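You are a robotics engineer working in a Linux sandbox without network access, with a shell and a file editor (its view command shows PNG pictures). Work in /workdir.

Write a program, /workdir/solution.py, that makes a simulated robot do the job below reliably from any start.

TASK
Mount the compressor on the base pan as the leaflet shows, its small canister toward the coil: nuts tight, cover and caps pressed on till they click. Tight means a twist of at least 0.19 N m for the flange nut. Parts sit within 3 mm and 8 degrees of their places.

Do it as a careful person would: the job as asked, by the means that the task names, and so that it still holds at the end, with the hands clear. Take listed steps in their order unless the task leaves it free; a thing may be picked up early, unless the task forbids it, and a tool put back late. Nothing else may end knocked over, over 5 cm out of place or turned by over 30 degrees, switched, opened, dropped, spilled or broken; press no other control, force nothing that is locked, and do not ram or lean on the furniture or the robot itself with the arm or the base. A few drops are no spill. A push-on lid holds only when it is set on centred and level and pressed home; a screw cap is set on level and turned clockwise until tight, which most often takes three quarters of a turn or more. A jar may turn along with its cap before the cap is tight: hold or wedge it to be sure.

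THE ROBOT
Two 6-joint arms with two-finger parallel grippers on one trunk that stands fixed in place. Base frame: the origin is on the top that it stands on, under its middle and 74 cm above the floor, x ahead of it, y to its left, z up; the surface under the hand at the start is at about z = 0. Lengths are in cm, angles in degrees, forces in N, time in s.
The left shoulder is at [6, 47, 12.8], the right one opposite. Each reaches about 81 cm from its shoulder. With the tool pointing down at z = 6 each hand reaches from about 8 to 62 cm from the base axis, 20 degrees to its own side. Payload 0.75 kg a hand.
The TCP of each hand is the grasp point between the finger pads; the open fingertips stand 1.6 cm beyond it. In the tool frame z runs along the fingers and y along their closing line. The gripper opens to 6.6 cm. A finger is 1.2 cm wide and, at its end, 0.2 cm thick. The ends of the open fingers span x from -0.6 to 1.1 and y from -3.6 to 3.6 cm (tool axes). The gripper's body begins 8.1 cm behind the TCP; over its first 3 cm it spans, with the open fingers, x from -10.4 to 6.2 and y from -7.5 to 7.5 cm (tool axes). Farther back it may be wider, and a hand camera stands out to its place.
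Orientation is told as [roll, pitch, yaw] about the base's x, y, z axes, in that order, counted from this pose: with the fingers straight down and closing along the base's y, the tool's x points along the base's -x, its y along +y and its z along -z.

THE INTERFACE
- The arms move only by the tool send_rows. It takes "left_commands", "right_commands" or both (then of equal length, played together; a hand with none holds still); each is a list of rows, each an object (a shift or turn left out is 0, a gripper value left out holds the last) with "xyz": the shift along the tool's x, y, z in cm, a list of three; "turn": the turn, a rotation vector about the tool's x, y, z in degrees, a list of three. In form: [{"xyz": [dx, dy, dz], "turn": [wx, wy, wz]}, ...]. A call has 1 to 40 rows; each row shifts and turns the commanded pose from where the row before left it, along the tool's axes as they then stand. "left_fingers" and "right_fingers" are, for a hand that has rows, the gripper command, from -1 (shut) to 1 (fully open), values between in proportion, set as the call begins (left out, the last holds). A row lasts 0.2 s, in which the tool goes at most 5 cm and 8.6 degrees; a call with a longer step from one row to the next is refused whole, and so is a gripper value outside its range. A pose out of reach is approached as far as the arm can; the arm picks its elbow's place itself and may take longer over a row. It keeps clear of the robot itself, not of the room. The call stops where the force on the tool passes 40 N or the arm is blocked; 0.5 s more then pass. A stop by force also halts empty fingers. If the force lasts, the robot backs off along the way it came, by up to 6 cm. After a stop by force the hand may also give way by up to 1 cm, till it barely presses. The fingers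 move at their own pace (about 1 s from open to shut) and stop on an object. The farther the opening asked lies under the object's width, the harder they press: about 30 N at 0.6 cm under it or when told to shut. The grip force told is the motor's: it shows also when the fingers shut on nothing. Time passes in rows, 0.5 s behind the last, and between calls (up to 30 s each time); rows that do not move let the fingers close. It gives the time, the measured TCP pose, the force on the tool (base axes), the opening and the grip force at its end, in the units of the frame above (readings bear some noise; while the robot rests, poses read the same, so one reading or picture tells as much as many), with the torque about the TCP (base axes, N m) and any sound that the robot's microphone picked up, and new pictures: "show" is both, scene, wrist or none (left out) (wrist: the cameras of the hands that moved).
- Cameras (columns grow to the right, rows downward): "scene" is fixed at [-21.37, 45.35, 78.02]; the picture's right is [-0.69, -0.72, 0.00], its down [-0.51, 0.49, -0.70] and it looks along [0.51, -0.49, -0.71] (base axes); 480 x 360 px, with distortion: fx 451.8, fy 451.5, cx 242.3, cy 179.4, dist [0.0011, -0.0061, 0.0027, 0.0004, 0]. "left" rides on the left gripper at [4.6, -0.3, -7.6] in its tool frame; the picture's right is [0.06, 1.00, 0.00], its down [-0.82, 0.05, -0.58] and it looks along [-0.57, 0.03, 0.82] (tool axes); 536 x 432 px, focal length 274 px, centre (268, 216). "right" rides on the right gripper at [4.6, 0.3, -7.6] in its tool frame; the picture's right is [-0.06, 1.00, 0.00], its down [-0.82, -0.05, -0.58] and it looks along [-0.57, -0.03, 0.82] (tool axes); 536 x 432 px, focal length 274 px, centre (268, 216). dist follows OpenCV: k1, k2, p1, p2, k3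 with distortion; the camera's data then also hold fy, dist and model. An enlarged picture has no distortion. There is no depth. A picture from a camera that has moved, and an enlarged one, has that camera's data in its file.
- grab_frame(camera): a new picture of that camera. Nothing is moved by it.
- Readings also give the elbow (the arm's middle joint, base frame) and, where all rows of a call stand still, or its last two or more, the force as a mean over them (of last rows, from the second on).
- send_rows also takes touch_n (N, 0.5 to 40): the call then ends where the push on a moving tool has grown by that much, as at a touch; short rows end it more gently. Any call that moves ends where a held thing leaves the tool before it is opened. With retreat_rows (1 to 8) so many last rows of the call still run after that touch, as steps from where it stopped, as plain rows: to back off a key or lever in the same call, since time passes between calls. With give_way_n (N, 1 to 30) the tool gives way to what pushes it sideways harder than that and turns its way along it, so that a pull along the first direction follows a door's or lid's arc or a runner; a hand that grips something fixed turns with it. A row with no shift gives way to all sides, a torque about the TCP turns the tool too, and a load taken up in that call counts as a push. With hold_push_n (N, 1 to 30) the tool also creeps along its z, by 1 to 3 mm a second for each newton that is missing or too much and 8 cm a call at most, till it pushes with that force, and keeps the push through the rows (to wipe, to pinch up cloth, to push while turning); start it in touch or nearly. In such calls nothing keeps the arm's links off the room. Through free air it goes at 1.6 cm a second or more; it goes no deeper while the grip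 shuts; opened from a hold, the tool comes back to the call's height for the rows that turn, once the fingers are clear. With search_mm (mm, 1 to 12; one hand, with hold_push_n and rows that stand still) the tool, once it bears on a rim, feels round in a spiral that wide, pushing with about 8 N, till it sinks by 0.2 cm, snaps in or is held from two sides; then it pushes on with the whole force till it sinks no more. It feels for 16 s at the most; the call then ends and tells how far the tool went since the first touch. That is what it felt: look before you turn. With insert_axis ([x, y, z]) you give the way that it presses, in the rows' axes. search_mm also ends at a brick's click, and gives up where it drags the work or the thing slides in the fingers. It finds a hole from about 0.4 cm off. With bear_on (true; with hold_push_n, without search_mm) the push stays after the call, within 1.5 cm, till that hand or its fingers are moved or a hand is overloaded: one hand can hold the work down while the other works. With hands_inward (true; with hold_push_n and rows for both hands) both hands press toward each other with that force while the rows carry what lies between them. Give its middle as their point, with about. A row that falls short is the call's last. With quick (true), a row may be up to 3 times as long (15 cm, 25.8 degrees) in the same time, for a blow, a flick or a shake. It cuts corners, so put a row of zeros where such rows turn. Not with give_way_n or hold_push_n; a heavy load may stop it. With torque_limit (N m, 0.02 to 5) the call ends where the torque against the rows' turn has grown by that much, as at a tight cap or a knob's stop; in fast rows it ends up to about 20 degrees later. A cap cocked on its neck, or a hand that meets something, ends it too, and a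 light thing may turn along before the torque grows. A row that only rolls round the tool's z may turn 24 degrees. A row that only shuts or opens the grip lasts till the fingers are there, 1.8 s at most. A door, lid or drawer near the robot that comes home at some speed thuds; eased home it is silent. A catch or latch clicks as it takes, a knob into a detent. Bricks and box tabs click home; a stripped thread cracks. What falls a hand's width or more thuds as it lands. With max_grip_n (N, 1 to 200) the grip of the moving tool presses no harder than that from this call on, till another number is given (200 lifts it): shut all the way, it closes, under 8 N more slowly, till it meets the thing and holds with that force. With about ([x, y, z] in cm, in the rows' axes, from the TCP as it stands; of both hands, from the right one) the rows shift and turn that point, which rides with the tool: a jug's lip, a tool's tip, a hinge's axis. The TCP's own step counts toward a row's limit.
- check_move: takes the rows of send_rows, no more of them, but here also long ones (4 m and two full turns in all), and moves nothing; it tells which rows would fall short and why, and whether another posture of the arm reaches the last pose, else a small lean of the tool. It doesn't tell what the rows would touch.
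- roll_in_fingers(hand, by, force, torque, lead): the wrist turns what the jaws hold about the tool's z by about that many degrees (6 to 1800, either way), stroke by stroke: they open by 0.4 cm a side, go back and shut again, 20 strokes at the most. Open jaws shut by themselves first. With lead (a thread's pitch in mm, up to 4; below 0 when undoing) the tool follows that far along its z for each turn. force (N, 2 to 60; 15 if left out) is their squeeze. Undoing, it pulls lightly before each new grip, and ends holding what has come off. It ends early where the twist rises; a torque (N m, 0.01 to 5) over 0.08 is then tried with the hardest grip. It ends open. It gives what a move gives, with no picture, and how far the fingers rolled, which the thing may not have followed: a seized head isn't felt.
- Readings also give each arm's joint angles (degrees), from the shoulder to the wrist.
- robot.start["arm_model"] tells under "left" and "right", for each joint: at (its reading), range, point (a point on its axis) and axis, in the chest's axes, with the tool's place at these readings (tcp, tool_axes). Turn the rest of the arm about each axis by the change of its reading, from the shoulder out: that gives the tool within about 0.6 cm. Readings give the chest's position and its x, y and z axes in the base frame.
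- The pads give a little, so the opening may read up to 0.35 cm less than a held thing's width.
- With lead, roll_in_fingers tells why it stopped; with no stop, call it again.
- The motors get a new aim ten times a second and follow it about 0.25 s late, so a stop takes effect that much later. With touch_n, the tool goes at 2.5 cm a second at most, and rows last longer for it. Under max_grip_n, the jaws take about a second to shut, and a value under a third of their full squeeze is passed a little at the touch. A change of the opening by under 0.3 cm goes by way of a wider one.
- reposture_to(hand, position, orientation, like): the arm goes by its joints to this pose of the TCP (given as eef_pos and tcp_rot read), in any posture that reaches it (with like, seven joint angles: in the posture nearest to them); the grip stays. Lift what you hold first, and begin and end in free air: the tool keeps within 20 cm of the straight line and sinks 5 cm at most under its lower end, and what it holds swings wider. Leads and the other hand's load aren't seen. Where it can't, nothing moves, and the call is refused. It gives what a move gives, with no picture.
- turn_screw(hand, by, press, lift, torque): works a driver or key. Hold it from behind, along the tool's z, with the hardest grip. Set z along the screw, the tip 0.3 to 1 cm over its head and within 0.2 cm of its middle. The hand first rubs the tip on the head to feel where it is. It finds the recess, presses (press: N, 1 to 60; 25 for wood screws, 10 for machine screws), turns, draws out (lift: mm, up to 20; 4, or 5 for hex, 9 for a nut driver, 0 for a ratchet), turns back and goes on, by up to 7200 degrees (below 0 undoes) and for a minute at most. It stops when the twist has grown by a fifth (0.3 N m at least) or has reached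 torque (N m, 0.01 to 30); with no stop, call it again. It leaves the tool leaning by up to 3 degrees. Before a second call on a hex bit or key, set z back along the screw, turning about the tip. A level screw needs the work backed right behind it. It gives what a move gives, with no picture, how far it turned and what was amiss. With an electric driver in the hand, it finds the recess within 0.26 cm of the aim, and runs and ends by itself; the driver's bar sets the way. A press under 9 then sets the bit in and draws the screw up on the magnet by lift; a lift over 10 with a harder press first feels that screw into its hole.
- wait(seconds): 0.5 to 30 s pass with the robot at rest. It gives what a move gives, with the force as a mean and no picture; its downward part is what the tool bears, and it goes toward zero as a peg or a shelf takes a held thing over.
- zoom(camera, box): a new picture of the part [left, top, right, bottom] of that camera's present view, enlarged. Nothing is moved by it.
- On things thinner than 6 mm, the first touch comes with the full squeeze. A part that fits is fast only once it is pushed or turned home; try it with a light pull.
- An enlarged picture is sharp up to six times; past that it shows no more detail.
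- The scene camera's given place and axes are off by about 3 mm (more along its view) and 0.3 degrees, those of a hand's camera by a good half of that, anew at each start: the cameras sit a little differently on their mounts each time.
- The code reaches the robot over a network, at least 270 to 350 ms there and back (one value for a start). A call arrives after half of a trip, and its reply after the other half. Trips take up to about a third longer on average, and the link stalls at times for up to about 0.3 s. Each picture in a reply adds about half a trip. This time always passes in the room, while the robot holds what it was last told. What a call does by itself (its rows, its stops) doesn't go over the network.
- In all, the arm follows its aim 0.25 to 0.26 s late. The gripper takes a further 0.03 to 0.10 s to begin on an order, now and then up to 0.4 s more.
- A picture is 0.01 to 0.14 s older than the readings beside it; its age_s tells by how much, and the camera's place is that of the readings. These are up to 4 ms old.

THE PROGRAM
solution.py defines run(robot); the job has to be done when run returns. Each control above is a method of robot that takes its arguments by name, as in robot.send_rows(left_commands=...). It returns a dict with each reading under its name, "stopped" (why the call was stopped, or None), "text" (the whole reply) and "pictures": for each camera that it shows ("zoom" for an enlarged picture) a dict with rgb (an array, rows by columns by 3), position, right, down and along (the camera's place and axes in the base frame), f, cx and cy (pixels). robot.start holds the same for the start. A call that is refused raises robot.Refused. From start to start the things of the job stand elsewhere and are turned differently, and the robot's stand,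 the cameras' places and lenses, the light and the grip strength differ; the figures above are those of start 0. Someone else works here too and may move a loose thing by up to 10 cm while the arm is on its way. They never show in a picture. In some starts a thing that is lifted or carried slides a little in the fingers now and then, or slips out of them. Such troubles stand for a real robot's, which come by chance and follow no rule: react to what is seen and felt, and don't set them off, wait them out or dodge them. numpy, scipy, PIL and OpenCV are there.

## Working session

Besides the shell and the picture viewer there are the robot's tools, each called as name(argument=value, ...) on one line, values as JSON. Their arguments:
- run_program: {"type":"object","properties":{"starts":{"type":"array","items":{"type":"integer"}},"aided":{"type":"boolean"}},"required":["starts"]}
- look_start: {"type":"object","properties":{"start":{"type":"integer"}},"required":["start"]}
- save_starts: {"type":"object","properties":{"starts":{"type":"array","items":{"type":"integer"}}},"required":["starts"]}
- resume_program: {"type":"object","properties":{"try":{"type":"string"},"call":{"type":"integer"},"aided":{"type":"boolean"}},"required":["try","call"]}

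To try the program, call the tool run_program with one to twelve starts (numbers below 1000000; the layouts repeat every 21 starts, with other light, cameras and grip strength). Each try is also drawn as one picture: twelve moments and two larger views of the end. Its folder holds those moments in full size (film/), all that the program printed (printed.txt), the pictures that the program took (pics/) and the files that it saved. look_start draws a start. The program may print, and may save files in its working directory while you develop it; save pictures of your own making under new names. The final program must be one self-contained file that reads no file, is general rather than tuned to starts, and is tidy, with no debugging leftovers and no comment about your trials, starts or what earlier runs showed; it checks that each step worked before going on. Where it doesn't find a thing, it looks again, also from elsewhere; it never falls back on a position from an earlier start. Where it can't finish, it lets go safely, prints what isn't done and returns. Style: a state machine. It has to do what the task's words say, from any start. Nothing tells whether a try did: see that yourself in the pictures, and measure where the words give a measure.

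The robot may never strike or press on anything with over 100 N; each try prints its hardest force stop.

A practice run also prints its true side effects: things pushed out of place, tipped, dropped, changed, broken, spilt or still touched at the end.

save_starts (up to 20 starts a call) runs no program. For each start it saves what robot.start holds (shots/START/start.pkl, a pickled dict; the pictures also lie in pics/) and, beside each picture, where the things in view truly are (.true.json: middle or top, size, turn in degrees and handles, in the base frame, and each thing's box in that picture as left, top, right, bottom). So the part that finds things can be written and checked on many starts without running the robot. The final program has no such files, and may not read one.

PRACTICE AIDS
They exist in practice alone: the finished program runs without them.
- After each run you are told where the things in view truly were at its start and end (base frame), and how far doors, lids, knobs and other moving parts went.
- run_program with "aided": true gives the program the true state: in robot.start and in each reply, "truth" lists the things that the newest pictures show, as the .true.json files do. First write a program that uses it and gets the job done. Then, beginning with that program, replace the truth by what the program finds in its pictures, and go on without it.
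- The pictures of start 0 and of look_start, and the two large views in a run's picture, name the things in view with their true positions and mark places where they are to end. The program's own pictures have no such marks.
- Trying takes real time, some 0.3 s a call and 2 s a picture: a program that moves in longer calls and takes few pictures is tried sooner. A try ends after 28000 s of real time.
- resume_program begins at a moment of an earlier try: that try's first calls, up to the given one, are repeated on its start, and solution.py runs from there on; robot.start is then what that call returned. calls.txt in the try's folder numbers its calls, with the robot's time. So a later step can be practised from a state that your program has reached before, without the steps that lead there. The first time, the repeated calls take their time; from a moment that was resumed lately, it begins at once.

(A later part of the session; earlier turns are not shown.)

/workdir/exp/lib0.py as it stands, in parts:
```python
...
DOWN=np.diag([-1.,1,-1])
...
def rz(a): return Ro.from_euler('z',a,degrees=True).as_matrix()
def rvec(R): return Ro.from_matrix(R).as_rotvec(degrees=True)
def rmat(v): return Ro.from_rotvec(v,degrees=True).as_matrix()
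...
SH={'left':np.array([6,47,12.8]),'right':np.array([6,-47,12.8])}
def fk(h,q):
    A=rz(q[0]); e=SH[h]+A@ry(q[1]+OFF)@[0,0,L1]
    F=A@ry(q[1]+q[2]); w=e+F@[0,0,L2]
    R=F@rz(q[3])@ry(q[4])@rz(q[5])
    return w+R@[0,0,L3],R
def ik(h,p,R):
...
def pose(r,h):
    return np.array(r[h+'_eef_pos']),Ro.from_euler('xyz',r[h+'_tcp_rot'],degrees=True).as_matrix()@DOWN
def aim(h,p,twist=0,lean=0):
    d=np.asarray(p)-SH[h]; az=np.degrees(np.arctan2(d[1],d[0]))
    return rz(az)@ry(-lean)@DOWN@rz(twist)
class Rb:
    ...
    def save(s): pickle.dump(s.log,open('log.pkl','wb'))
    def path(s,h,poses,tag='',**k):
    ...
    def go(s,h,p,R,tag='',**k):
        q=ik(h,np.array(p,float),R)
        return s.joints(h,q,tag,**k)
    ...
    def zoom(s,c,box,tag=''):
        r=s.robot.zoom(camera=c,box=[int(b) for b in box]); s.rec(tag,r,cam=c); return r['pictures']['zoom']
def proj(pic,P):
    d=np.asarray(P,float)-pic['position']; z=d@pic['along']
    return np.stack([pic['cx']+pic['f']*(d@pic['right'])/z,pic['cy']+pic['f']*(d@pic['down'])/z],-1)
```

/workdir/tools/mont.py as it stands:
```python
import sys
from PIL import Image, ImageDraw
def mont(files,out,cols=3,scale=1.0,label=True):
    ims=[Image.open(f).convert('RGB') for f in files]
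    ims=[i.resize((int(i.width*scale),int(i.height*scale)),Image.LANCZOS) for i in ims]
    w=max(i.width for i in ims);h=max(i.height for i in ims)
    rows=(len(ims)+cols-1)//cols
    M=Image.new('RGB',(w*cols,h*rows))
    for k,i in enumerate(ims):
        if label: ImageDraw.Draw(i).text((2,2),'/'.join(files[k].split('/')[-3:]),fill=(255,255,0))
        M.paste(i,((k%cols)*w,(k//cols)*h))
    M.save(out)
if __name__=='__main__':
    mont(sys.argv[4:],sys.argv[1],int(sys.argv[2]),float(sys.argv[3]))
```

```bash
cd /workdir; ls runs; cat runs/004*/printed.txt; ls runs/004*/pics | head -20
```

```text
002_start0
003_start0
004_start0
004_start8
left 0 0 [27.2  3.7 27.3] [-63.92  31.31  35.14   0.   113.55   0.  ] [-0.31 -0.24  0.75  0.54  0.09 -0.32] [ 0.03  0.23 -0.39 -0.04  0.26  0.02]
left 0 20 [22.7 12.9 25.9] [-63.92  -9.07  96.52  -0.    72.54   0.  ] [-0.08  0.92 -0.7   0.63  0.48  0.1 ] [ 0.    0.15 -0.22  0.07  0.07  0.  ]
left 60 20 [27.2 12.7 26.7] [-57.12  -4.45  90.04  -2.41  74.56  67.04] [-0.49 -0.35  0.84  0.47 -0.07 -0.47] [ 0.01  0.1  -0.08  0.14  0.01 -0.07]
left 120 20 [29.1  8.8 28.3] [-57.89   4.31  76.5   -2.1   79.3  126.06] [ 0.08 -0.2   0.66  0.55  0.2  -0.41] [ 0.02  0.09 -0.05  0.05 -0.1   0.05]
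left 165 20 [27.5  5.8 29. ] [-62.21   8.4   69.7   -0.59  81.91 166.7 ] [ 0.09  0.02  0.38  0.42  0.38 -0.41] [ 0.01  0.08 -0.18  0.08  0.01  0.02]
left 165 35 [24.1 13.  28.4] [-61.14 -16.83 103.99  -1.89  57.89 168.29] [-0.37  1.13 -0.82  0.56  0.57 -0.24] [ 0.01  0.01  0.02  0.03 -0.06  0.05]
left 90 10 [30.6  6.1 26.9] [-58.6   18.45  57.62  -0.93  93.97  95.18] [-0.49 -0.31  0.95  0.45 -0.28  0.6 ] [-0.01  0.06 -0.06  0.08  0.01  0.02]
left -60 20 [20.1  9.2 26.7] [-70.73  -4.45  90.04   2.41  74.56 -67.04] [ 0.11  1.03 -0.57  0.45  0.47  0.29] [ 0.02  0.13 -0.07 -0.06 -0.03  0.06]
left -120 20 [22.   5.3 28.3] [ -69.96    4.31   76.5     2.1    79.3  -126.06] [-0.63 -0.11  0.65  0.67  0.2   0.29] [ 0.08  0.1  -0.15 -0.06  0.    0.17]
left -165 20 [25.4  4.7 29. ] [ -65.64    8.4    69.7     0.59   81.91 -166.7 ] [-0.6  -0.04  0.59  0.62  0.29  0.34] [-0.06  0.05  0.01 -0.01 -0.1   0.06]
left -90 5 [25.8  0.5 21.4] [-67.05  27.43  53.63   0.27  93.94 -93.09] [ 0.14  0.05  0.44  0.51  0.14 -0.51] [ 0.01  0.01 -0.07  0.02  0.01  0.01]
left 0 10 [26.6  5.  18.9] [-63.92  14.61  78.75  -0.    76.64   0.  ] [-0.47  1.31 -0.61  0.58  0.4  -0.52] [-0.    0.18 -0.25  0.02  0.16  0.02]
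left 90 10 [29.5  4.  19.3] [-61.19  19.16  71.28  -0.48  79.57  92.78] [-0.34  0.18  0.3   0.43  0.4  -0.58] [ 0.02  0.06 -0.09  0.05  0.03  0.09]
right 0 0 [27.2 -3.7 27.3] [ 63.92  31.31  35.14   0.   113.55  -0.  ] [ 0.38  0.04  1.17 -1.08 -0.3   0.28] [-0.01  0.15 -0.21  0.08  0.05 -0.08]
right 0 20 [ 22.7 -12.9  25.9] [63.92 -9.07 96.52  0.   72.54 -0.  ] [ 0.93  1.1  -0.49 -1.41  0.7   0.84] [ 0.04  0.07 -0.14  0.01  0.06 -0.04]
right 60 20 [20.1 -9.2 26.7] [70.73 -4.45 90.04 -2.41 74.56 67.04] [ 0.43 -0.04  1.23 -1.08 -0.34  0.1 ] [-0.06  0.09 -0.16  0.09  0.07 -0.04]
right 120 20 [22.  -5.3 28.3] [ 69.96   4.31  76.5   -2.1   79.3  126.06] [ 1.1  -0.05  1.17 -1.33 -0.11  0.04] [-0.06  0.04 -0.07  0.13 -0.09 -0.2 ]
right 165 20 [25.4 -4.7 29. ] [ 65.64   8.4   69.7   -0.59  81.91 166.7 ] [ 0.98  0.03  1.01 -1.28 -0.06 -0.29] [ 0.08  0.08 -0.01 -0.03 -0.15  0.09]
right 165 35 [ 21.7 -11.9  28.4] [ 66.71 -16.83 103.99  -1.89  57.89 168.29] [ 0.47  1.1  -0.41 -1.4   0.64  0.56] [ 0.02  0.03 -0.08 -0.12 -0.03  0.05]
right 90 10 [23.2 -2.5 26.9] [69.25 18.45 57.62 -0.93 93.97 95.18] [ 0.25 -0.09  1.51 -1.17 -0.39  0.84] [ 0.01  0.04 -0.03  0.09  0.01 -0.11]
right -60 20 [ 27.2 -12.7  26.7] [ 57.12  -4.45  90.04   2.41  74.56 -67.04] [ 0.96  0.6   0.46 -1.34 -0.26  0.99] [ 0.03  0.15 -0.2   0.03  0.1  -0.05]
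right -120 20 [29.1 -8.8 28.3] [  57.89    4.31   76.5     2.1    79.3  -126.06] [ 0.18 -0.16  1.17 -1.17 -0.19  0.86] [ 0.03  0.05 -0.16 -0.03  0.09 -0.1 ]
right -165 20 [27.5 -5.8 29. ] [  62.21    8.4    69.7     0.59   81.91 -166.7 ] [ 0.25 -0.15  1.23 -1.14 -0.25  0.83] [ 0.04  0.06 -0.03 -0.05 -0.06 -0.04]
right -90 5 [30.6 -2.9 21.4] [ 60.8   27.43  53.63   0.27  93.94 -93.09] [ 0.76 -0.03  1.1  -1.04 -0.23 -0.26] [ 0.04  0.09 -0.13 -0.03 -0.01 -0.04]
right 0 10 [26.6 -5.  18.9] [63.92 14.61 78.75  0.   76.64 -0.  ] [-0.01  1.53 -0.26 -1.09  0.33 -0.03] [-0.02  0.07 -0.09 -0.01  0.13 -0.07]
right 90 10 [25.6 -2.1 19.3] [66.66 19.16 71.28 -0.48 79.57 92.78] [ 0.06 -0.    1.08 -1.14 -0.12 -0.08] [-0.03  0.14 -0.16  0.13  0.05 -0.1 ]
left 0 0 [27.2  3.7 27.3] [-63.92  31.31  35.14   0.   113.55   0.  ] [-0.05 -0.15  0.36  0.32  0.3  -0.35] [-0.02  0.15 -0.2   0.08  0.15  0.05]
left 0 20 [22.7 12.9 25.9] [-63.92  -9.07  96.52  -0.    72.54   0.  ] [-0.21  1.   -1.06  0.36  0.87 -0.23] [ 0.04  0.07 -0.06  0.04 -0.01  0.03]
left 60 20 [27.2 12.7 26.7] [-57.12  -4.45  90.04  -2.41  74.56  67.04] [-0.48 -0.25  0.61  0.68  0.13 -0.56] [-0.    0.1  -0.05  0.03  0.01  0.12]
left 120 20 [29.1  8.8 28.3] [-57.89   4.31  76.5   -2.1   79.3  126.06] [ 0.03 -0.47  0.91  0.41  0.02 -0.74] [ 0.06  0.06 -0.11 -0.01 -0.02  0.08]
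left 165 20 [27.5  5.8 29. ] [-62.21   8.4   69.7   -0.59  81.91 166.7 ] [-0.04 -0.2   0.66  0.38  0.08 -0.71] [ 0.05  0.11 -0.17  0.01  0.01  0.01]
left 165 35 [24.1 13.  28.4] [-61.14 -16.83 103.99  -1.89  57.89 168.29] [-0.7   0.99 -0.95  0.79  0.62 -0.68] [ 0.04  0.05 -0.04 -0.1  -0.01  0.1 ]
left 90 10 [30.6  6.1 26.9] [-58.6   18.45  57.62  -0.93  93.97  95.18] [-0.4   0.12  0.22  0.4   0.32  0.47] [ 0.    0.03 -0.04  0.03  0.    0.05]
left -60 20 [20.1  9.2 26.7] [-70.73  -4.45  90.04   2.41  74.56 -67.04] [-0.14  0.89 -0.41  0.69  0.38  0.14] [ 0.07  0.06 -0.03 -0.1  -0.04  0.1 ]
left -120 20 [22.   5.3 28.3] [ -69.96    4.31   76.5     2.1    79.3  -126.06] [-0.67 -0.28  0.83  0.68 -0.08  0.09] [ 0.03  0.07 -0.03  0.03 -0.02  0.07]
left -165 20 [25.4  4.7 29. ] [ -65.64    8.4    69.7     0.59   81.91 -166.7 ] [-0.51 -0.17  0.52  0.64  0.25  0.41] [-0.05  0.07 -0.03  0.07 -0.06 -0.01]
left -90 5 [25.8  0.5 21.4] [-67.05  27.43  53.63   0.27  93.94 -93.09] [ 0.2   0.09  0.25  0.49  0.49 -0.35] [ 0.04  0.08 -0.18 -0.06  0.07  0.14]
left 0 10 [26.6  5.  18.9] [-63.92  14.61  78.75  -0.    76.64   0.  ] [-0.36  1.13 -0.51  0.52  0.49 -0.79] [-0.02  0.17 -0.15 -0.02  0.07  0.09]
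left 90 10 [29.5  4.  19.3] [-61.19  19.16  71.28  -0.48  79.57  92.78] [-0.29  0.06  0.26  0.4   0.37 -0.43] [-0.02  0.09 -0.14 -0.02  0.06  0.05]
right 0 0 [27.2 -3.7 27.3] [ 63.92  31.31  35.14   0.   113.55  -0.  ] [ 0.59 -0.12  1.56 -0.97 -0.44  0.04] [-0.02  0.11 -0.2  -0.03  0.09 -0.04]
right 0 20 [ 22.7 -12.9  25.9] [63.92 -9.07 96.52  0.   72.54 -0.  ] [ 0.48  0.94 -0.05 -1.05  0.21  0.31] [-0.    0.12 -0.17 -0.05  0.05 -0.01]
right 60 20 [20.1 -9.2 26.7] [70.73 -4.45 90.04 -2.41 74.56 67.04] [ 0.38 -0.09  1.2  -1.01 -0.04 -0.03] [-0.01  0.14 -0.14  0.02 -0.02 -0.11]
right 120 20 [22.  -5.3 28.3] [ 69.96   4.31  76.5   -2.1   79.3  126.06] [ 0.8   0.01  1.21 -1.07 -0.01  0.02] [ 0.05  0.08 -0.11 -0.03  0.01 -0.08]
right 165 20 [25.4 -4.7 29. ] [ 65.64   8.4   69.7   -0.59  81.91 166.7 ] [ 0.83  0.13  0.97 -1.28  0.02 -0.06] [ 0.03  0.08 -0.07 -0.02 -0.03 -0.04]
right 165 35 [ 21.7 -11.9  28.4] [ 66.71 -16.83 103.99  -1.89  57.89 168.29] [ 0.69  1.04 -0.44 -1.33  0.87  0.69] [ 0.   -0.01 -0.06  0.02 -0.06  0.03]
right 90 10 [23.2 -2.5 26.9] [69.25 18.45 57.62 -0.93 93.97 95.18] [ 0.3  -0.24  1.66 -1.07 -0.5   0.81] [-0.05  0.09 -0.18 -0.    0.03  0.01]
right -60 20 [ 27.2 -12.7  26.7] [ 57.12  -4.45  90.04   2.41  74.56 -67.04] [ 0.81  0.9   0.07 -1.19 -0.02  1.04] [ 0.07  0.15 -0.2  -0.02  0.16  0.  ]
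right -120 20 [29.1 -8.8 28.3] [  57.89    4.31   76.5     2.1    79.3  -126.06] [ 0.29 -0.02  0.84 -1.01  0.18  0.7 ] [ 0.02  0.01 -0.04  0.01 -0.08 -0.04]
right -165 20 [27.5 -5.8 29. ] [  62.21    8.4    69.7     0.59   81.91 -166.7 ] [ 0.19 -0.21  1.41 -1.03 -0.4   0.77] [-0.    0.11 -0.11  0.03 -0.01 -0.07]
right -90 5 [30.6 -2.9 21.4] [ 60.8   27.43  53.63   0.27  93.94 -93.09] [ 0.48  0.    1.08 -0.94 -0.24 -0.23] [ 0.02  0.06 -0.11 -0.03 -0.   -0.08]
right 0 10 [26.6 -5.  18.9] [63.92 14.61 78.75  0.   76.64 -0.  ] [-0.06  1.25  0.11 -0.96  0.04 -0.21] [-0.07  0.15 -0.17  0.06  0.02 -0.09]
right 90 10 [25.6 -2.1 19.3] [66.66 19.16 71.28 -0.48 79.57 92.78] [ 0.03  0.16  0.93 -0.94  0.06 -0.03] [ 0.01  0.08 -0.01  0.03 -0.03 -0.06]
runs/004_start0/pics:
000_left.json
000_left.png
000_right.json
000_right.png
000_scene.json
000_scene.png
002_left.json
002_left.png
005_left.json
005_left.png
007_left.json
007_left.png
010_left.json
010_left.png
013_left.json
013_left.png
015_left.json
015_left.png
018_left.json
```

```bash
cd /workdir; python3 tools/mont.py tmp/m.png 4 0.85 $(ls runs/004_start0/pics/*left.png | tail -n +2 | head -12)
```

```text
(no output)
```

View /workdir/tmp/m.png

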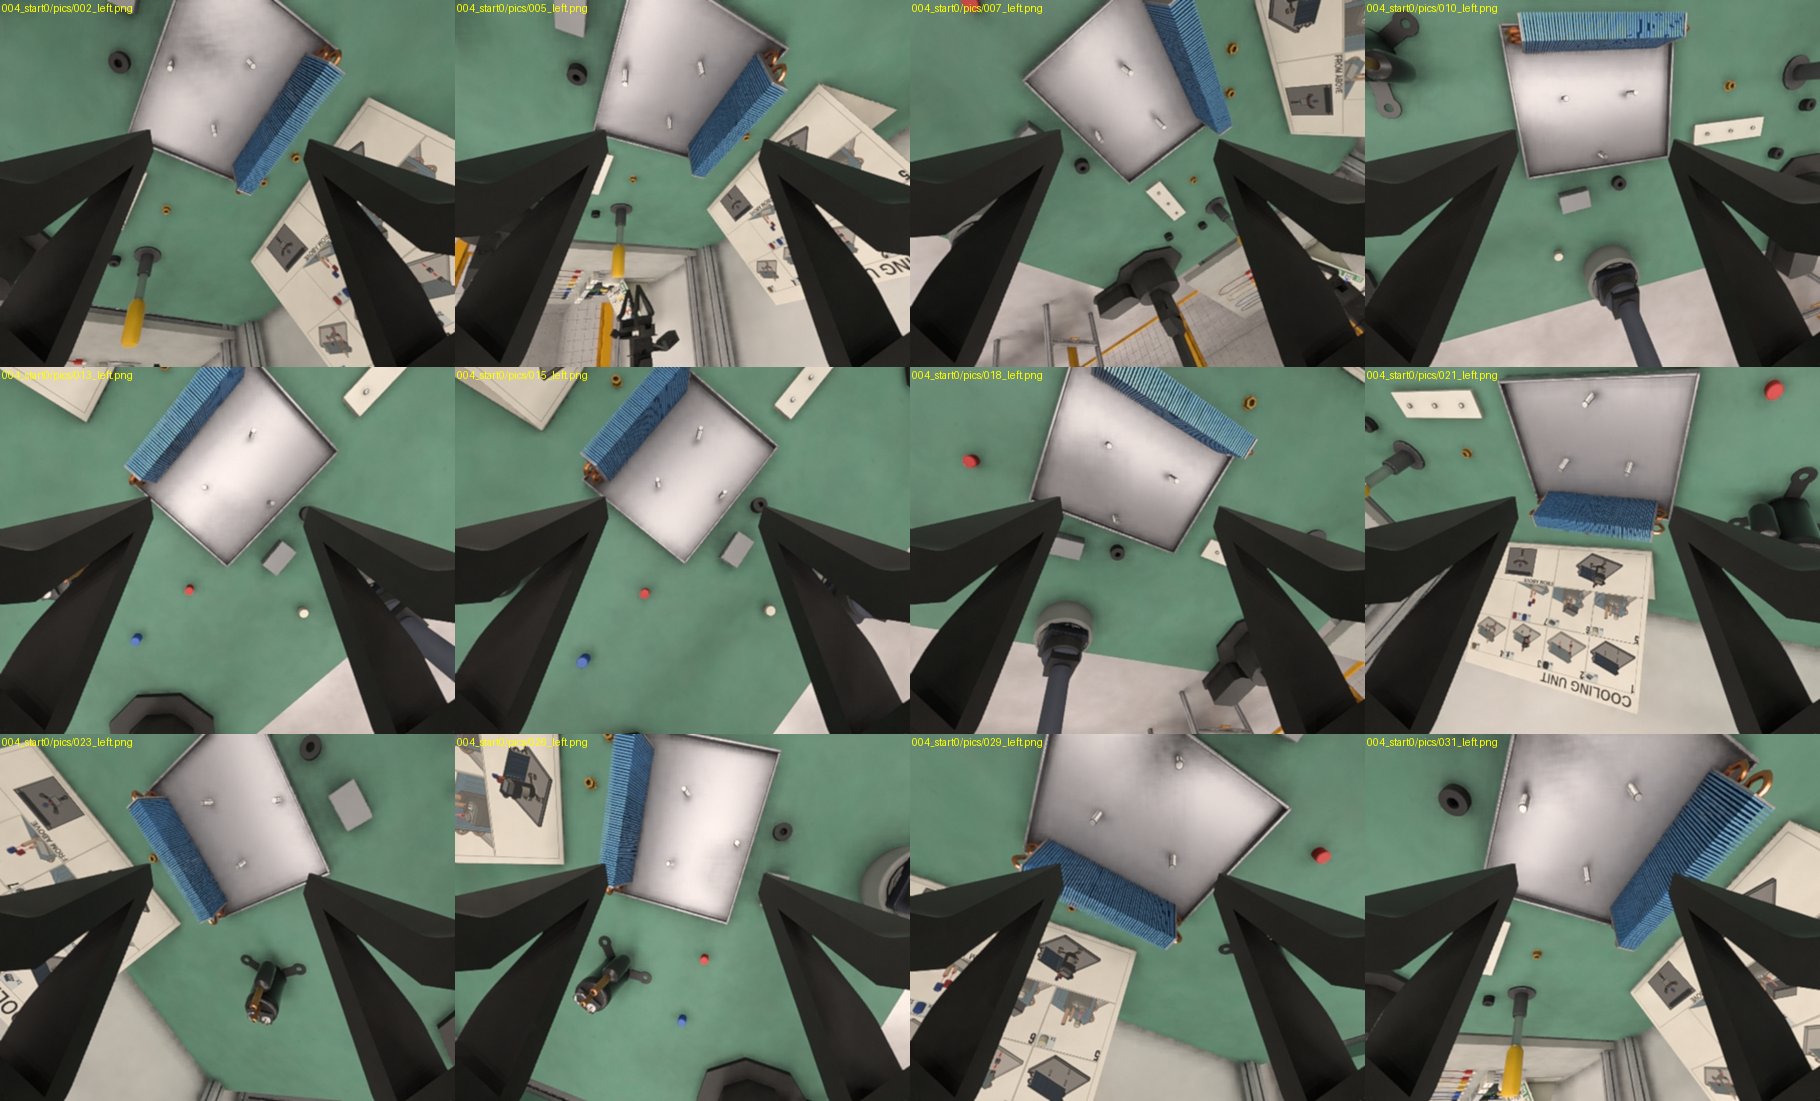

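```bash
cd /workdir; cat > tools/cal0.py <<'E'
import sys; sys.path.insert(0,'/workdir/exp')
from lib0 import *
import cv2
from scipy.optimize import least_squares
from scipy import ndimage as ni
np.set_printoptions(suppress=True,precision=2,linewidth=170)
def blobs(rgb):
    a=cv2.GaussianBlur(rgb.astype(np.float32),(0,0),0.7)
    g=(a[...,1]-a[...,0])/(a[...,1]+a[...,0]+1)
    mat=(g>0.08)&(a[...,1]>a[...,2])&(a[...,1]>70)
    w=ni.binary_erosion(mat,iterations=3).astype(np.float32)
    bg=cv2.GaussianBlur(a*w[...,None],(0,0),10)/(cv2.GaussianBlur(w,(0,0),10)[...,None]+1e-6)
    d=np.linalg.norm(a-bg,axis=2)
    lab,n=ni.label(ni.binary_fill_holes(~mat)&~ni.binary_fill_holes(~mat) | (~mat))
    out=[]
    for i,sl in enumerate(ni.find_objects(lab)):
        m=lab==i+1; A=m.sum()
        if 15<A<2500 and sl[0].start>0 and sl[1].start>0 and sl[0].stop<rgb.shape[0] and sl[1].stop<rgb.shape[1]:
            m=ni.binary_dilation(m,iterations=2); t=np.percentile(d[m],75)*0.5
            m=ni.binary_fill_holes(m&(d>t)); y,x=np.nonzero(m); out.append((x.mean()+.5,y.mean()+.5,m.sum()))
    return np.array(out).reshape(-1,3)
def load(run):
    L=pickle.load(open(run+'/log.pkl','rb')); T={}
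    for e in L:
        for t in e['r'].get('truth',[]):
            if t['size'][2]<3 and t['size'][0]<3: T[tuple(t['centre'])]=t
    return L,np.array(list(T)),np.array([t['size'][0]*(t['size'][2]+t['size'][0])/2 for t in T.values()])
def camtool(h):
    s=-1 if h=='left' else 1
if __name__=='__main__':
  for run in sys.argv[1:]:
    L,P,S=load(run)
    for h in ['left','right']:
        V=[]
        for e in L:
            if e['tag']=='cal' and e['h']==h:
                pic=e['r']['pictures'][h]; p,R=pose(e['r'],h)
                V.append(dict(pic=pic,p=p,R=R,q=ik(h,p,R),B=blobs(pic['rgb']),C=np.array([pic['right'],pic['down'],pic['along']]).T))
        print(h,'mount',np.mean([v['R'].T@(v['pic']['position']-v['p']) for v in V],0).round(3),np.std([v['R'].T@(v['pic']['position']-v['p']) for v in V],0).round(3),np.mean([rvec(v['R'].T@v['C']) for v in V],0))
        def cam(v,x):
            p0,R0=fk(h,v['q']); p1,R1=fk(h,v['q']+x[:6]); D=R1@R0.T
            return p1+D@(v['pic']['position']-p0)+x[6:9]+R1@x[9:12],D@v['C']@rmat(x[12:15])
        def pr(v,x,P):
            c,C=cam(v,x); d=(P-c)@C
            return d[:,:2]/d[:,2:]*v['pic']['f']+[v['pic']['cx'],v['pic']['cy']],d[:,2]
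        x=np.zeros(15)
        for gate in [30,15,8,5]:
            M=[]
            for v in V:
                u,z=pr(v,x,P); m=[]
                for i in range(len(P)):
                    if z[i]>5 and len(v['B']):
                        d=np.linalg.norm(v['B'][:,:2]-u[i],axis=1); j=d.argmin()
                        if d[j]<gate and .6<v['B'][j,2]/(S[i]*(273/z[i])**2)<2.2: m.append((i,j))
                M.append(np.array(m,int).reshape(-1,2))
            f=lambda x:np.concatenate([(pr(v,x,P[m[:,0]])[0]-v['B'][m[:,1],:2]).ravel() for v,m in zip(V,M)]+[x[6:9]/1,x[9:12]/.6,x[12:15]/.6])
            x=least_squares(f,x,loss='soft_l1',f_scale=1).x
        print(run,h,'n',sum(map(len,M)),'rms',f(x).std().round(2),'med',np.median(abs(f(x))).round(2),x)
        for v,m in zip(V,M):
            c,C=cam(v,x); D=C@v['C'].T
            r=(pr(v,x,P[m[:,0]])[0]-v['B'][m[:,1],:2])
            print('   ',v['q'].round(0),len(m),'res',r.mean(0),r.std(0),'rot',rvec(D),'tcp',c+D@(v['p']-v['pic']['position'])-v['p'])
E
python3 tools/cal0.py runs/004_start0 runs/004_start8 2>&1 | cut -c1-170
```

```text
/workdir/tools/cal0.py:62: RuntimeWarning: Mean of empty slice.
  print('   ',v['q'].round(0),len(m),'res',r.mean(0),r.std(0),'rot',rvec(D),'tcp',c+D@(v['p']-v['pic']['position'])-v['p'])
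numpy/_core/_methods.py:136: RuntimeWarning: invalid value encountered in d
  ret = um.true_divide(
numpy/_core/_methods.py:222: RuntimeWarning: Degrees of freedom <= 0 for sl
  ret = _var(a, axis=axis, dtype=dtype, out=out, ddof=ddof,
numpy/_core/_methods.py:180: RuntimeWarning: invalid value encountered in d
  arrmean = um.true_divide(arrmean, div, out=arrmean,
numpy/_core/_methods.py:211: RuntimeWarning: invalid value encountered in d
  ret = um.true_divide(
left mount [ 4.64 -0.27 -7.66] [0.04 0.04 0.01] [-28.07 -26.46  83.68]
runs/004_start0 left n 37 rms 0.57 med 0.24 [-0.85  0.4  -0.56  5.81 -1.83  1.35 -1.58 -0.79 -0.11  0.06 -0.09  0.2   0.06  0.06  0.05]
    [-64.  31.  36.   1. 114.  -0.] 3 res [-0.01  0.2 ] [0.05 0.21] rot [ 0.67 -5.73 -0.02] tcp [-0.28 -0.97 -0.29]
    [-64.  -8.  96.   1.  73.   0.] 3 res [-0.23  0.24] [0.3  0.27] rot [ 1.07 -6.52 -1.98] tcp [-0.05 -1.03  0.09]
    [-58.  -5.  91.  -2.  74.  67.] 5 res [-0.14  0.27] [0.18 0.09] rot [ 1.66 -6.45 -1.71] tcp [ 0.03 -0.76 -0.01]
    [-58.   4.  77.  -2.  79. 126.] 5 res [ 0.17 -0.32] [0.3  0.77] rot [ 1.53 -6.37 -1.27] tcp [ 0.1  -0.79  0.01]
    [-62.   9.  70.  -0.  82. 166.] 3 res [-0.6  -0.45] [0.83 1.21] rot [ 1.05 -6.36 -1.05] tcp [ 0.11 -0.98  0.07]
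    [-62. -16. 104.  -1.  58. 168.] 4 res [-0.32 -0.38] [1.15 0.47] rot [ 1.28 -6.73 -1.8 ] tcp [-0.07 -1.05  0.31]
    [-59.  18.  58.  -0.  94.  96.] 3 res [-0.1   0.01] [0.08 0.33] rot [ 1.3  -6.15 -0.89] tcp [ 0.04 -0.77 -0.14]
    [-71.  -3.  90.   3.  75. -67.] 2 res [ 0.3  -0.48] [0.13 0.17] rot [ 0.35 -6.47 -1.91] tcp [-0.09 -1.32  0.18]
    [ -71.    4.   77.    3.   80. -126.] 0 res [nan nan] [nan nan] rot [ 0.28 -6.4  -1.44] tcp [-0.01 -1.32  0.19]
    [ -66.    8.   70.    1.   82. -166.] 4 res [0.04 0.35] [0.18 0.29] rot [ 0.65 -6.37 -1.13] tcp [ 0.07 -1.14  0.13]
    [-67.  27.  54.   1.  94. -94.] 1 res [ 0.16 -0.19] [0. 0.] rot [ 0.55 -6.08 -1.46] tcp [-0.09 -1.2  -0.17]
    [-64.  16.  78.   1.  77.  -0.] 3 res [ 0.25 -0.1 ] [0.18 0.16] rot [ 0.92 -6.3  -2.69] tcp [-0.14 -1.07 -0.11]
    [-61.  19.  71.  -0.  80.  92.] 1 res [-0.31 -0.05] [0. 0.] rot [ 1.11 -6.32 -2.35] tcp [ 0.   -0.9  -0.13]
right mount [ 4.64  0.28 -7.57] [0.04 0.04 0.02] [-26.87 -28.54  90.26]
runs/004_start0 right n 41 rms 0.64 med 0.31 [-1.18 -0.51 -0.4   1.85  2.75  3.52  0.02  0.11 -0.42  0.14 -0.05  0.19 -0.19  0.03  0.03]
    [ 64.  32.  36.  -1. 114.   0.] 2 res [-1.64 -0.23] [1.67 0.31] rot [-0.76  2.17 -4.  ] tcp [-0.09 -1.11  0.05]
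    [65. -8. 97. -1. 73.  1.] 3 res [ 0.3 -0.3] [0.44 0.61] rot [-0.17  3.37 -4.48] tcp [-0.21 -0.84 -0.34]
    [71. -4. 91. -4. 74. 67.] 2 res [ 0.06 -0.36] [0.68 0.2 ] rot [-0.57  3.15 -4.59] tcp [-0.17 -0.83 -0.34]
    [ 71.   4.  78.  -3.  79. 126.] 3 res [-0.22  0.06] [0.16 0.26] rot [-0.75  3.21 -4.44] tcp [-0.11 -0.76 -0.26]
    [ 67.   8.  71.  -2.  82. 167.] 6 res [0.46 0.16] [0.87 0.14] rot [-0.63  3.41 -4.25] tcp [-0.08 -0.73 -0.21]
    [ 67. -16. 104.  -3.  58. 169.] 7 res [ 0.14 -0.02] [0.89 0.49] rot [-0.26  4.15 -4.23] tcp [-0.06 -0.57 -0.43]
    [70. 18. 59. -2. 94. 96.] 1 res [ 0.07 -0.11] [0. 0.] rot [-0.89  2.61 -4.34] tcp [-0.14 -0.89 -0.1 ]
    [ 58.  -4.  90.   1.  74. -66.] 5 res [0.06 0.4 ] [0.28 0.31] rot [ 0.07  3.63 -4.26] tcp [-0.18 -0.77 -0.26]
    [  58.    4.   77.    1.   79. -125.] 5 res [-0.42 -0.08] [0.82 0.38] rot [-0.12  3.68 -4.12] tcp [-0.12 -0.72 -0.2 ]
    [  62.    8.   71.   -1.   82. -166.] 4 res [-0.01 -0.06] [0.36 0.37] rot [-0.42  3.56 -4.15] tcp [-0.09 -0.72 -0.19]
    [ 62.  27.  55.  -1.  94. -93.] 2 res [ 0.2  -0.17] [0.33 0.44] rot [-0.57  2.85 -4.42] tcp [ 0.04 -0.88  0.01]
    [64. 16. 79. -1. 77.  0.] 1 res [-0.29  0.16] [0. 0.] rot [-0.42  2.81 -4.83] tcp [-0.06 -0.89 -0.1 ]
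    [67. 19. 72. -2. 79. 93.] 0 res [nan nan] [nan nan] rot [-0.76  2.69 -4.77] tcp [-0.11 -0.79 -0.09]
left mount [ 4.65 -0.27 -7.67] [0.06 0.05 0.02] [-28.05 -26.49  83.74]
runs/004_start8 left n 41 rms 0.46 med 0.18 [ 0.71 -0.47  0.31 -0.42  0.14 -0.96 -0.38 -0.19  0.01 -0.18 -0.08  0.69  0.09  0.25  0.19]
    [-64.  31.  35.   0. 114.  -0.] 4 res [-0.15 -0.03] [0.2  0.35] rot [0.05 0.1  1.49] tcp [-0.02  0.05 -0.44]
    [-64.  -8.  96.   1.  73.  -0.] 3 res [-0.28  0.1 ] [0.42 0.12] rot [-0.12  0.44  1.7 ] tcp [-0.05 -0.18 -0.49]
    [-58.  -5.  91.  -2.  75.  67.] 5 res [-0.02  0.12] [0.11 0.28] rot [-0.47  0.32  1.66] tcp [-0.23 -0.11 -0.51]
    [-58.   4.  77.  -2.  79. 126.] 3 res [-0.1  -0.37] [0.13 0.26] rot [-0.69  0.53  1.52] tcp [-0.22  0.07 -0.52]
    [-62.   8.  70.  -0.  82. 166.] 4 res [ 0.04 -0.35] [0.23 0.76] rot [-0.63  0.78  1.43] tcp [-0.08  0.16 -0.53]
    [-62. -16. 104.  -1.  58. 168.] 4 res [ 0.15 -0.54] [0.09 0.98] rot [-0.72  0.96  1.32] tcp [-0.07 -0.03 -0.59]
    [-59.  19.  57.  -1.  95.  96.] 4 res [ 0.06 -0.04] [0.1  0.16] rot [-0.53  0.25  1.57] tcp [-0.23  0.1  -0.47]
    [-71.  -4.  90.   3.  75. -67.] 2 res [ 0.01 -0.24] [0.26 0.61] rot [0.01 0.76 1.61] tcp [ 0.14 -0.07 -0.49]
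    [ -71.    4.   77.    3.   79. -126.] 2 res [0.43 0.71] [0.11 0.1 ] rot [-0.21  0.98  1.47] tcp [ 0.15  0.09 -0.51]
    [ -66.    8.   70.    1.   82. -167.] 4 res [-0.17  0.31] [0.14 0.84] rot [-0.49  0.92  1.42] tcp [ 0.03  0.17 -0.52]
    [-67.  28.  54.   1.  95. -93.] 0 res [nan nan] [nan nan] rot [0.01 0.67 1.59] tcp [ 0.17  0.18 -0.44]
    [-64.  16.  78.   1.  77.  -1.] 2 res [ 0.41 -0.08] [0.02 0.01] rot [-0.04  0.28  1.73] tcp [ 0.01 -0.06 -0.45]
    [-61.  19.  71.   0.  80.  92.] 4 res [-0.11  0.15] [0.06 0.19] rot [-0.52  0.26  1.67] tcp [-0.19  0.08 -0.46]
right mount [ 4.64  0.28 -7.54] [0.05 0.04 0.01] [-26.87 -28.56  90.32]
runs/004_start8 right n 33 rms 0.31 med 0.18 [-0.17 -0.38  0.01  1.12 -1.45  4.74 -0.53 -0.25  0.12 -0.13 -0.   -0.11 -0.07  0.11  0.08]
    [ 65.  31.  36.  -1. 113.   0.] 2 res [0.05 0.17] [0.08 0.31] rot [ 2.25  0.2  -4.47] tcp [-0.49  0.34  0.55]
    [64. -8. 97. -1. 72.  0.] 0 res [nan nan] [nan nan] rot [ 2.99  1.72 -4.53] tcp [-0.56  0.29  0.69]
    [71. -5. 91. -3. 75. 67.] 3 res [-0.01  0.05] [0.11 0.13] rot [ 2.96  1.82 -4.49] tcp [-0.54  0.16  0.67]
    [ 71.   4.  78.  -3.  79. 126.] 3 res [ 0.24 -0.14] [0.51 0.34] rot [ 2.82  1.72 -4.45] tcp [-0.59  0.03  0.65]
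    [ 66.   9.  71.  -2.  82. 167.] 5 res [-0.03 -0.1 ] [0.35 0.37] rot [ 2.75  1.59 -4.43] tcp [-0.65  0.02  0.65]
    [ 67. -16. 104.  -3.  58. 169.] 5 res [-0.1   0.08] [0.33 0.13] rot [ 3.25  2.65 -4.03] tcp [-0.67 -0.06  0.66]
    [70. 18. 59. -2. 94. 96.] 1 res [-0.32 -0.06] [0. 0.] rot [ 2.57  0.97 -4.57] tcp [-0.51  0.13  0.62]
    [ 58.  -4.  90.   1.  75. -66.] 2 res [-0.16 -0.  ] [0.39 0.25] rot [ 2.87  1.55 -4.56] tcp [-0.64  0.28  0.7 ]
    [  58.    4.   77.    1.   79. -125.] 5 res [ 0.01 -0.04] [0.4  0.47] rot [ 2.74  1.49 -4.5 ] tcp [-0.71  0.15  0.68]
    [  62.    8.   71.   -0.   82. -166.] 4 res [0.02 0.08] [0.2  0.15] rot [ 2.73  1.53 -4.45] tcp [-0.69  0.05  0.66]
    [ 61.  27.  55.  -1.  94. -93.] 1 res [0.06 0.21] [0. 0.] rot [ 2.28  0.57 -4.72] tcp [-0.67  0.3   0.61]
    [64. 16. 79. -1. 77.  0.] 1 res [-0.03 -0.27] [0. 0.] rot [ 2.63  0.95 -4.9 ] tcp [-0.5   0.37  0.65]
    [67. 19. 72. -2. 80. 93.] 1 res [-0.1  -0.11] [0. 0.] rot [ 2.59  0.88 -4.85] tcp [-0.46  0.18  0.63]
```

```bash
cd /workdir; cat > exp/e2.py <<'E'
from PIL import Image
def run(robot):
    b=Rb(robot)
    for h in SH: b.cmd[h]=(b.cmd[h][0],DOWN)
    sc=robot.start['pictures']['scene']
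    def zs(P,w,name):
        u=proj(sc,P); Image.fromarray(b.zoom('scene',[u[0]-w,max(0,u[1]-w*.75),u[0]+w,max(0,u[1]-w*.75)+w*1.5],name)['rgb']).save(name+'.png')
    try:
        b.go('right',[25,-30,30],aim('right',[25,-30,30]))
        h='left'
        for i,(yaw,f) in enumerate([(0,1),(90,1),(90,-.4),(-90,-1)]):
            b.go(h,[27,45,22],rz(yaw)@DOWN,left_fingers=f)
            b.path(h,[b.cmd[h]]*5)
            zs([27,45,31],125,f'g{i}')
            zs([27,45,24],50,f'f{i}')
        # gripper seen by own camera
        for i,f in enumerate([-1,-.4,1]):
            b.path(h,[b.cmd[h]]*5,left_fingers=f)
            Image.fromarray(b.zoom(h,[150,100,390,290],f'own{i}')['rgb']).save(f'own{i}.png')
        # nut on strip
        h='right'
        for i,tw in enumerate([0,120]):
            R=aim(h,[25,-24.2,0],tw); b.go(h,np.array([25,-24.2,7]),R)
            Image.fromarray(b.zoom(h,[170,0,370,160],f'nut{i}')['rgb']).save(f'nut{i}.png')
    finally: b.save()
E
cat exp/lib0.py exp/e2.py > solution.py
```

```text
(no output)
```

run_program(starts=[5], aided=true)

```text
start 5: the program ran to its end; ended at 42 s after 27 calls; force stops 0; side effects: none; picture: runs/005_start5/film.png
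truly, at the start (base frame, cm): compressor middle [29.2, 26.5, 6.4], turned -90.0 degrees; rubber grommet middle [22.2, -42.5, 0.8], turned -48.0 degrees; rubber grommet middle [30.2, -25.1, 0.8], turned 85.0 degrees; rubber grommet middle [44.5, -22.3, 0.8], turned -36.0 degrees; overload protector middle [42.2, 22.4, 0.7], turned -171.0 degrees; flange nut middle [25.0, -24.2, 1.3], turned -133.0 degrees; flange nut middle [14.1, -29.1, 0.5], turned -79.0 degrees; flange nut middle [20.2, -17.3, 0.5], turned 81.0 degrees; terminal cover middle [31.1, 43.7, 1.2], turned -72.0 degrees; red pipe cap middle [7.6, 13.9, 0.8], turned -14.0 degrees; blue pipe cap middle [4.4, 20.9, 0.8], turned 117.0 degrees; base pan middle [31.0, 0.0, 3.9], turned -90.0 degrees; leaflet middle [58.2, 8.8, 13.3], turned -101.0 degrees; nut driver middle [33.0, -39.0, 9.3], turned -90.0 degrees
truly, at the end (base frame, cm): compressor middle [29.2, 26.5, 6.4], turned -90.0 degrees; rubber grommet middle [22.2, -42.5, 0.8], turned -48.0 degrees; rubber grommet middle [30.2, -25.1, 0.8], turned 85.0 degrees; rubber grommet middle [44.5, -22.3, 0.8], turned -36.0 degrees; overload protector middle [42.2, 22.4, 0.7], turned -171.0 degrees; flange nut middle [25.0, -24.2, 1.3], turned -133.0 degrees; flange nut middle [14.1, -29.1, 0.5], turned -79.0 degrees; flange nut middle [20.2, -17.3, 0.5], turned 81.0 degrees; terminal cover middle [31.1, 43.7, 1.2], turned -72.0 degrees; red pipe cap middle [7.6, 13.9, 0.8], turned -14.0 degrees; blue pipe cap middle [4.4, 20.9, 0.8], turned 117.0 degrees; nut driver middle [33.0, -39.0, 9.3], turned -90.0 degrees; base pan middle [31.0, 0.0, 3.9], turned -90.0 degrees
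```

```bash
cd /workdir; R=$(ls -d runs/005*); python3 tools/mont.py tmp/m.png 4 1 $R/g?.png $R/f?.png; python3 tools/mont.py tmp/m2.png 3 1 $R/own?.png $R/nut?.png
```

```text
(no output)
```

View /workdir/tmp/m.png

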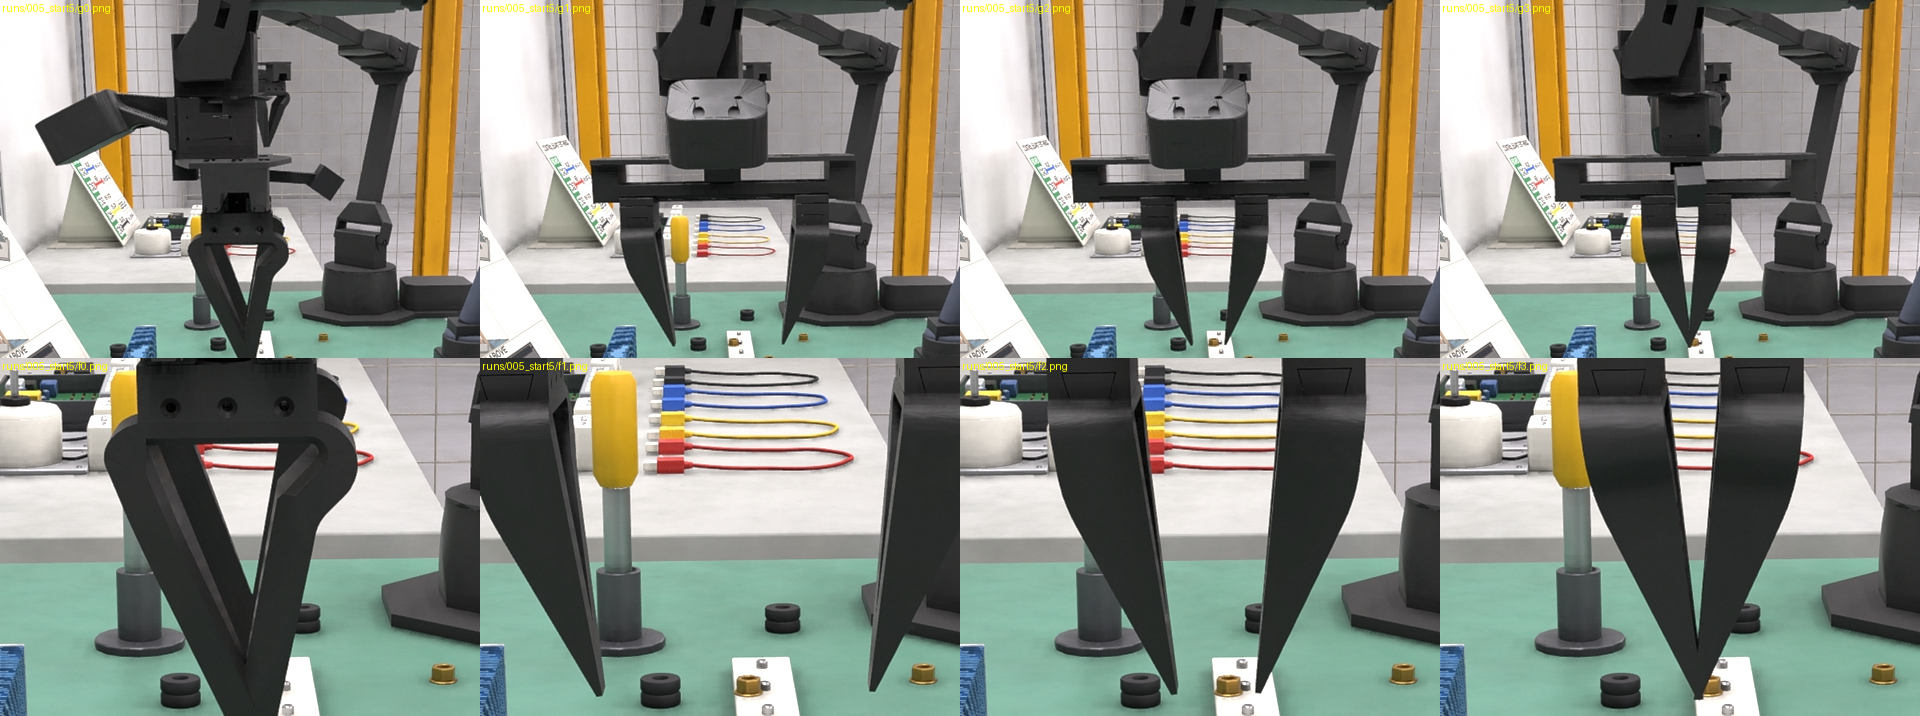

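View /workdir/tmp/m2.png

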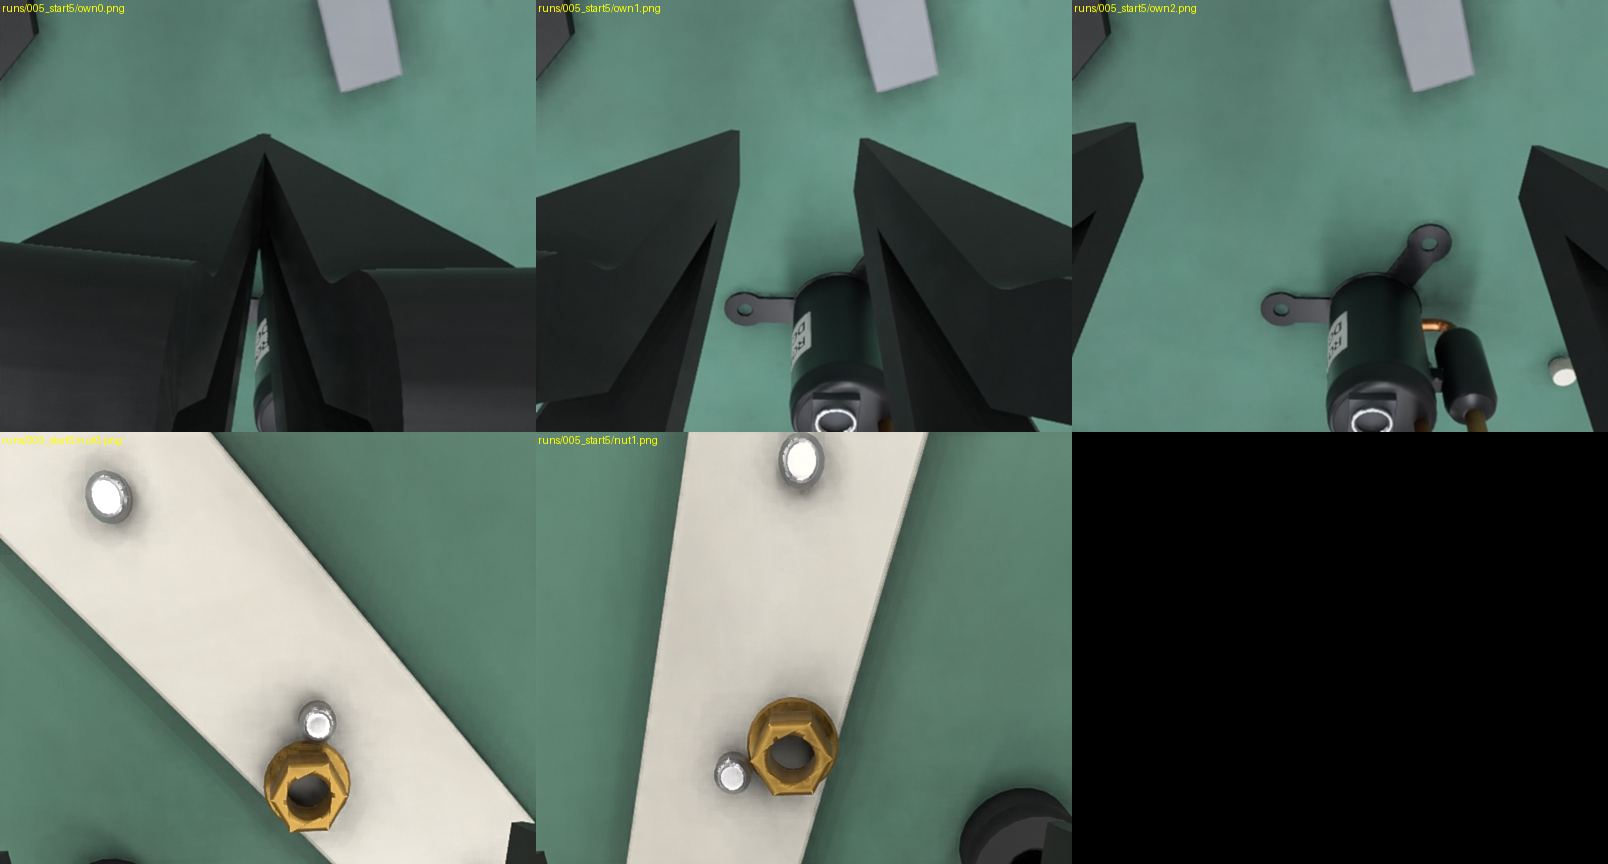

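```bash
cd /workdir; cat > exp/e3.py <<'E'
from PIL import Image
def look(h,target,dist,twist,lean,ang=17):
    R=aim(h,target,twist,lean)
    d=np.array([-np.sin(np.radians(ang)),0,np.cos(np.radians(ang))])
    p=np.array(target)-R@(np.array([4.6,0,-7.6])+d*dist)
    return p,R
def run(robot):
    b=Rb(robot)
    for h in SH: b.cmd[h]=(b.cmd[h][0],DOWN)
    T={t['name']:np.array(t['centre']) for t in robot.start['truth']}
    def shot(h,P,w,name):
        pic=b.path(h,[b.cmd[h]],'cal',show='wrist')['pictures'][h]
        u=proj(pic,P); hh=w*432/536; y=max(0,u[1]-hh)
        Image.fromarray(b.zoom(h,[u[0]-w,y,u[0]+w,y+2*hh],name)['rgb']).save(name+'.png')
    try:
        h='left'; c=np.array([29,24.8,6.4])
        for i,(tw,le,d,w,z) in enumerate([(0,15,24,105,6),(90,15,24,105,6),(170,17,24,105,6),(170,17,17,75,10),(-90,15,24,105,6),(0,45,26,105,6)]):
            P=[c[0],c[1],z]; b.go(h,*look(h,P,d,tw,le)); shot(h,P,w,f'comp{i}')
        for name,P,w in [('prot',[18.1,41,.7],45),('blue',[31.7,42.9,.8],45),('red',[36.8,38.2,.8],45),('cover',[11.5,13.4,1.2],75),('grom',[14.2,-3.3,.8],45),('stud',[32.5,5,1],55)]:
            b.go(h,*look(h,P,28,0,5))
            for i,(tw,le) in enumerate([(0,10),(60,5)]):
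                b.go(h,*look(h,P,15 if name!='stud' else 19,tw,le)); shot(h,P,w,f'{name}{i}')
            b.go(h,*look(h,P,28,0,15))
    finally: b.save()
E
cat exp/lib0.py exp/e3.py > solution.py; python3 - <<'E'
import sys; sys.path.insert(0,'/workdir')
from solution import *
h='left'
for P in [[18.1,41,.7],[31.7,42.9,.8],[36.8,38.2,.8],[11.5,13.4,1.2],[14.2,-3.3,.8],[32.5,5,1]]:
  for a in [(28,0,5),(15,0,10),(15,60,5),(28,0,15)]:
    p,R=look(h,P,*a); print(p.round(),ik(h,p,R).round())
for tw,le,d,w,z in [(0,15,24,105,6),(90,15,24,105,6),(170,17,24,105,6),(170,17,17,75,10),(-90,15,24,105,6),(0,45,26,105,6)]:
    p,R=look(h,[29,24.8,z],d,tw,le); print(p.round(),ik(h,p,R).round())
E
```

```text
[13. 43. 19.] [-26. -60. 138.   0.  97.  -0.]
[17. 41.  7.] [-26. -51. 159.   0.  62.  -0.]
[18. 41.  7.] [-27. -44. 156.   0.  63.  59.]
[11. 45. 18.] [154. -76. 143.  -0. 128. 180.]
[27. 44. 20.] [ -9. -32. 126.  -0.  81.   0.]
[31. 43.  7.] [ -9. -18. 141.  -0.  48.   0.]
[31. 43.  8.] [-10. -14. 136.   0.  53.  60.]
[23. 44. 18.] [ -9. -46. 137.  -0.  75.   0.]
[32. 40. 20.] [-16. -20. 117.   0.  78.  -0.]
[36. 38.  7.] [-16.  -7. 130.  -0.  47.   0.]
[36. 38.  8.] [-16.  -3. 125.   0.  53.  60.]
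[29. 41. 18.] [-16. -33. 130.   0.  68.  -0.]
[11. 19. 20.] [-81. -16. 113.  -0.  79.   0.]
[11. 14.  8.] [-81.  -4. 125.  -0.  49.  -0.]
[11. 14.  8.] [-81.  -0. 120.   0.  55.  60.]
[10. 22. 19.] [-81. -29. 126.  -0.  68.   0.]
[13.  2. 20.] [-81.  16.  75.  -0.  84.   0.]
[14. -2.  7.] [-81.  25.  84.  -0.  60.   0.]
[14. -3.  8.] [-81.  29.  77.   0.  68.  60.]
[13.  5. 18.] [-81.   3.  96.  -0.  66.   0.]
[30.  9. 20.] [-58.  13.  79.   0.  83.  -0.]
[32.  6.  8.] [-58.  23.  88.   0.  59.   0.]
[32.  5.  8.] [-58.  27.  81.   0.  67.  60.]
[28. 12. 19.] [-58.   1.  98.  -0.  66.   0.]
[24. 29. 20.] [-44. -29. 124.  -0.  70.  -0.]
[28. 29. 21.] [-38. -24. 119.  -2.  70.  96.]
[28. 27. 21.] [-43. -23. 117.  -0.  69. 171.]
[27. 26. 18.] [-44. -22. 122.  -0.  63. 170.]
[24. 26. 21.] [-50. -24. 119.   2.  70. -96.]
[19. 35. 16.] [-44. -71. 157.  -0.  49.   0.]
```

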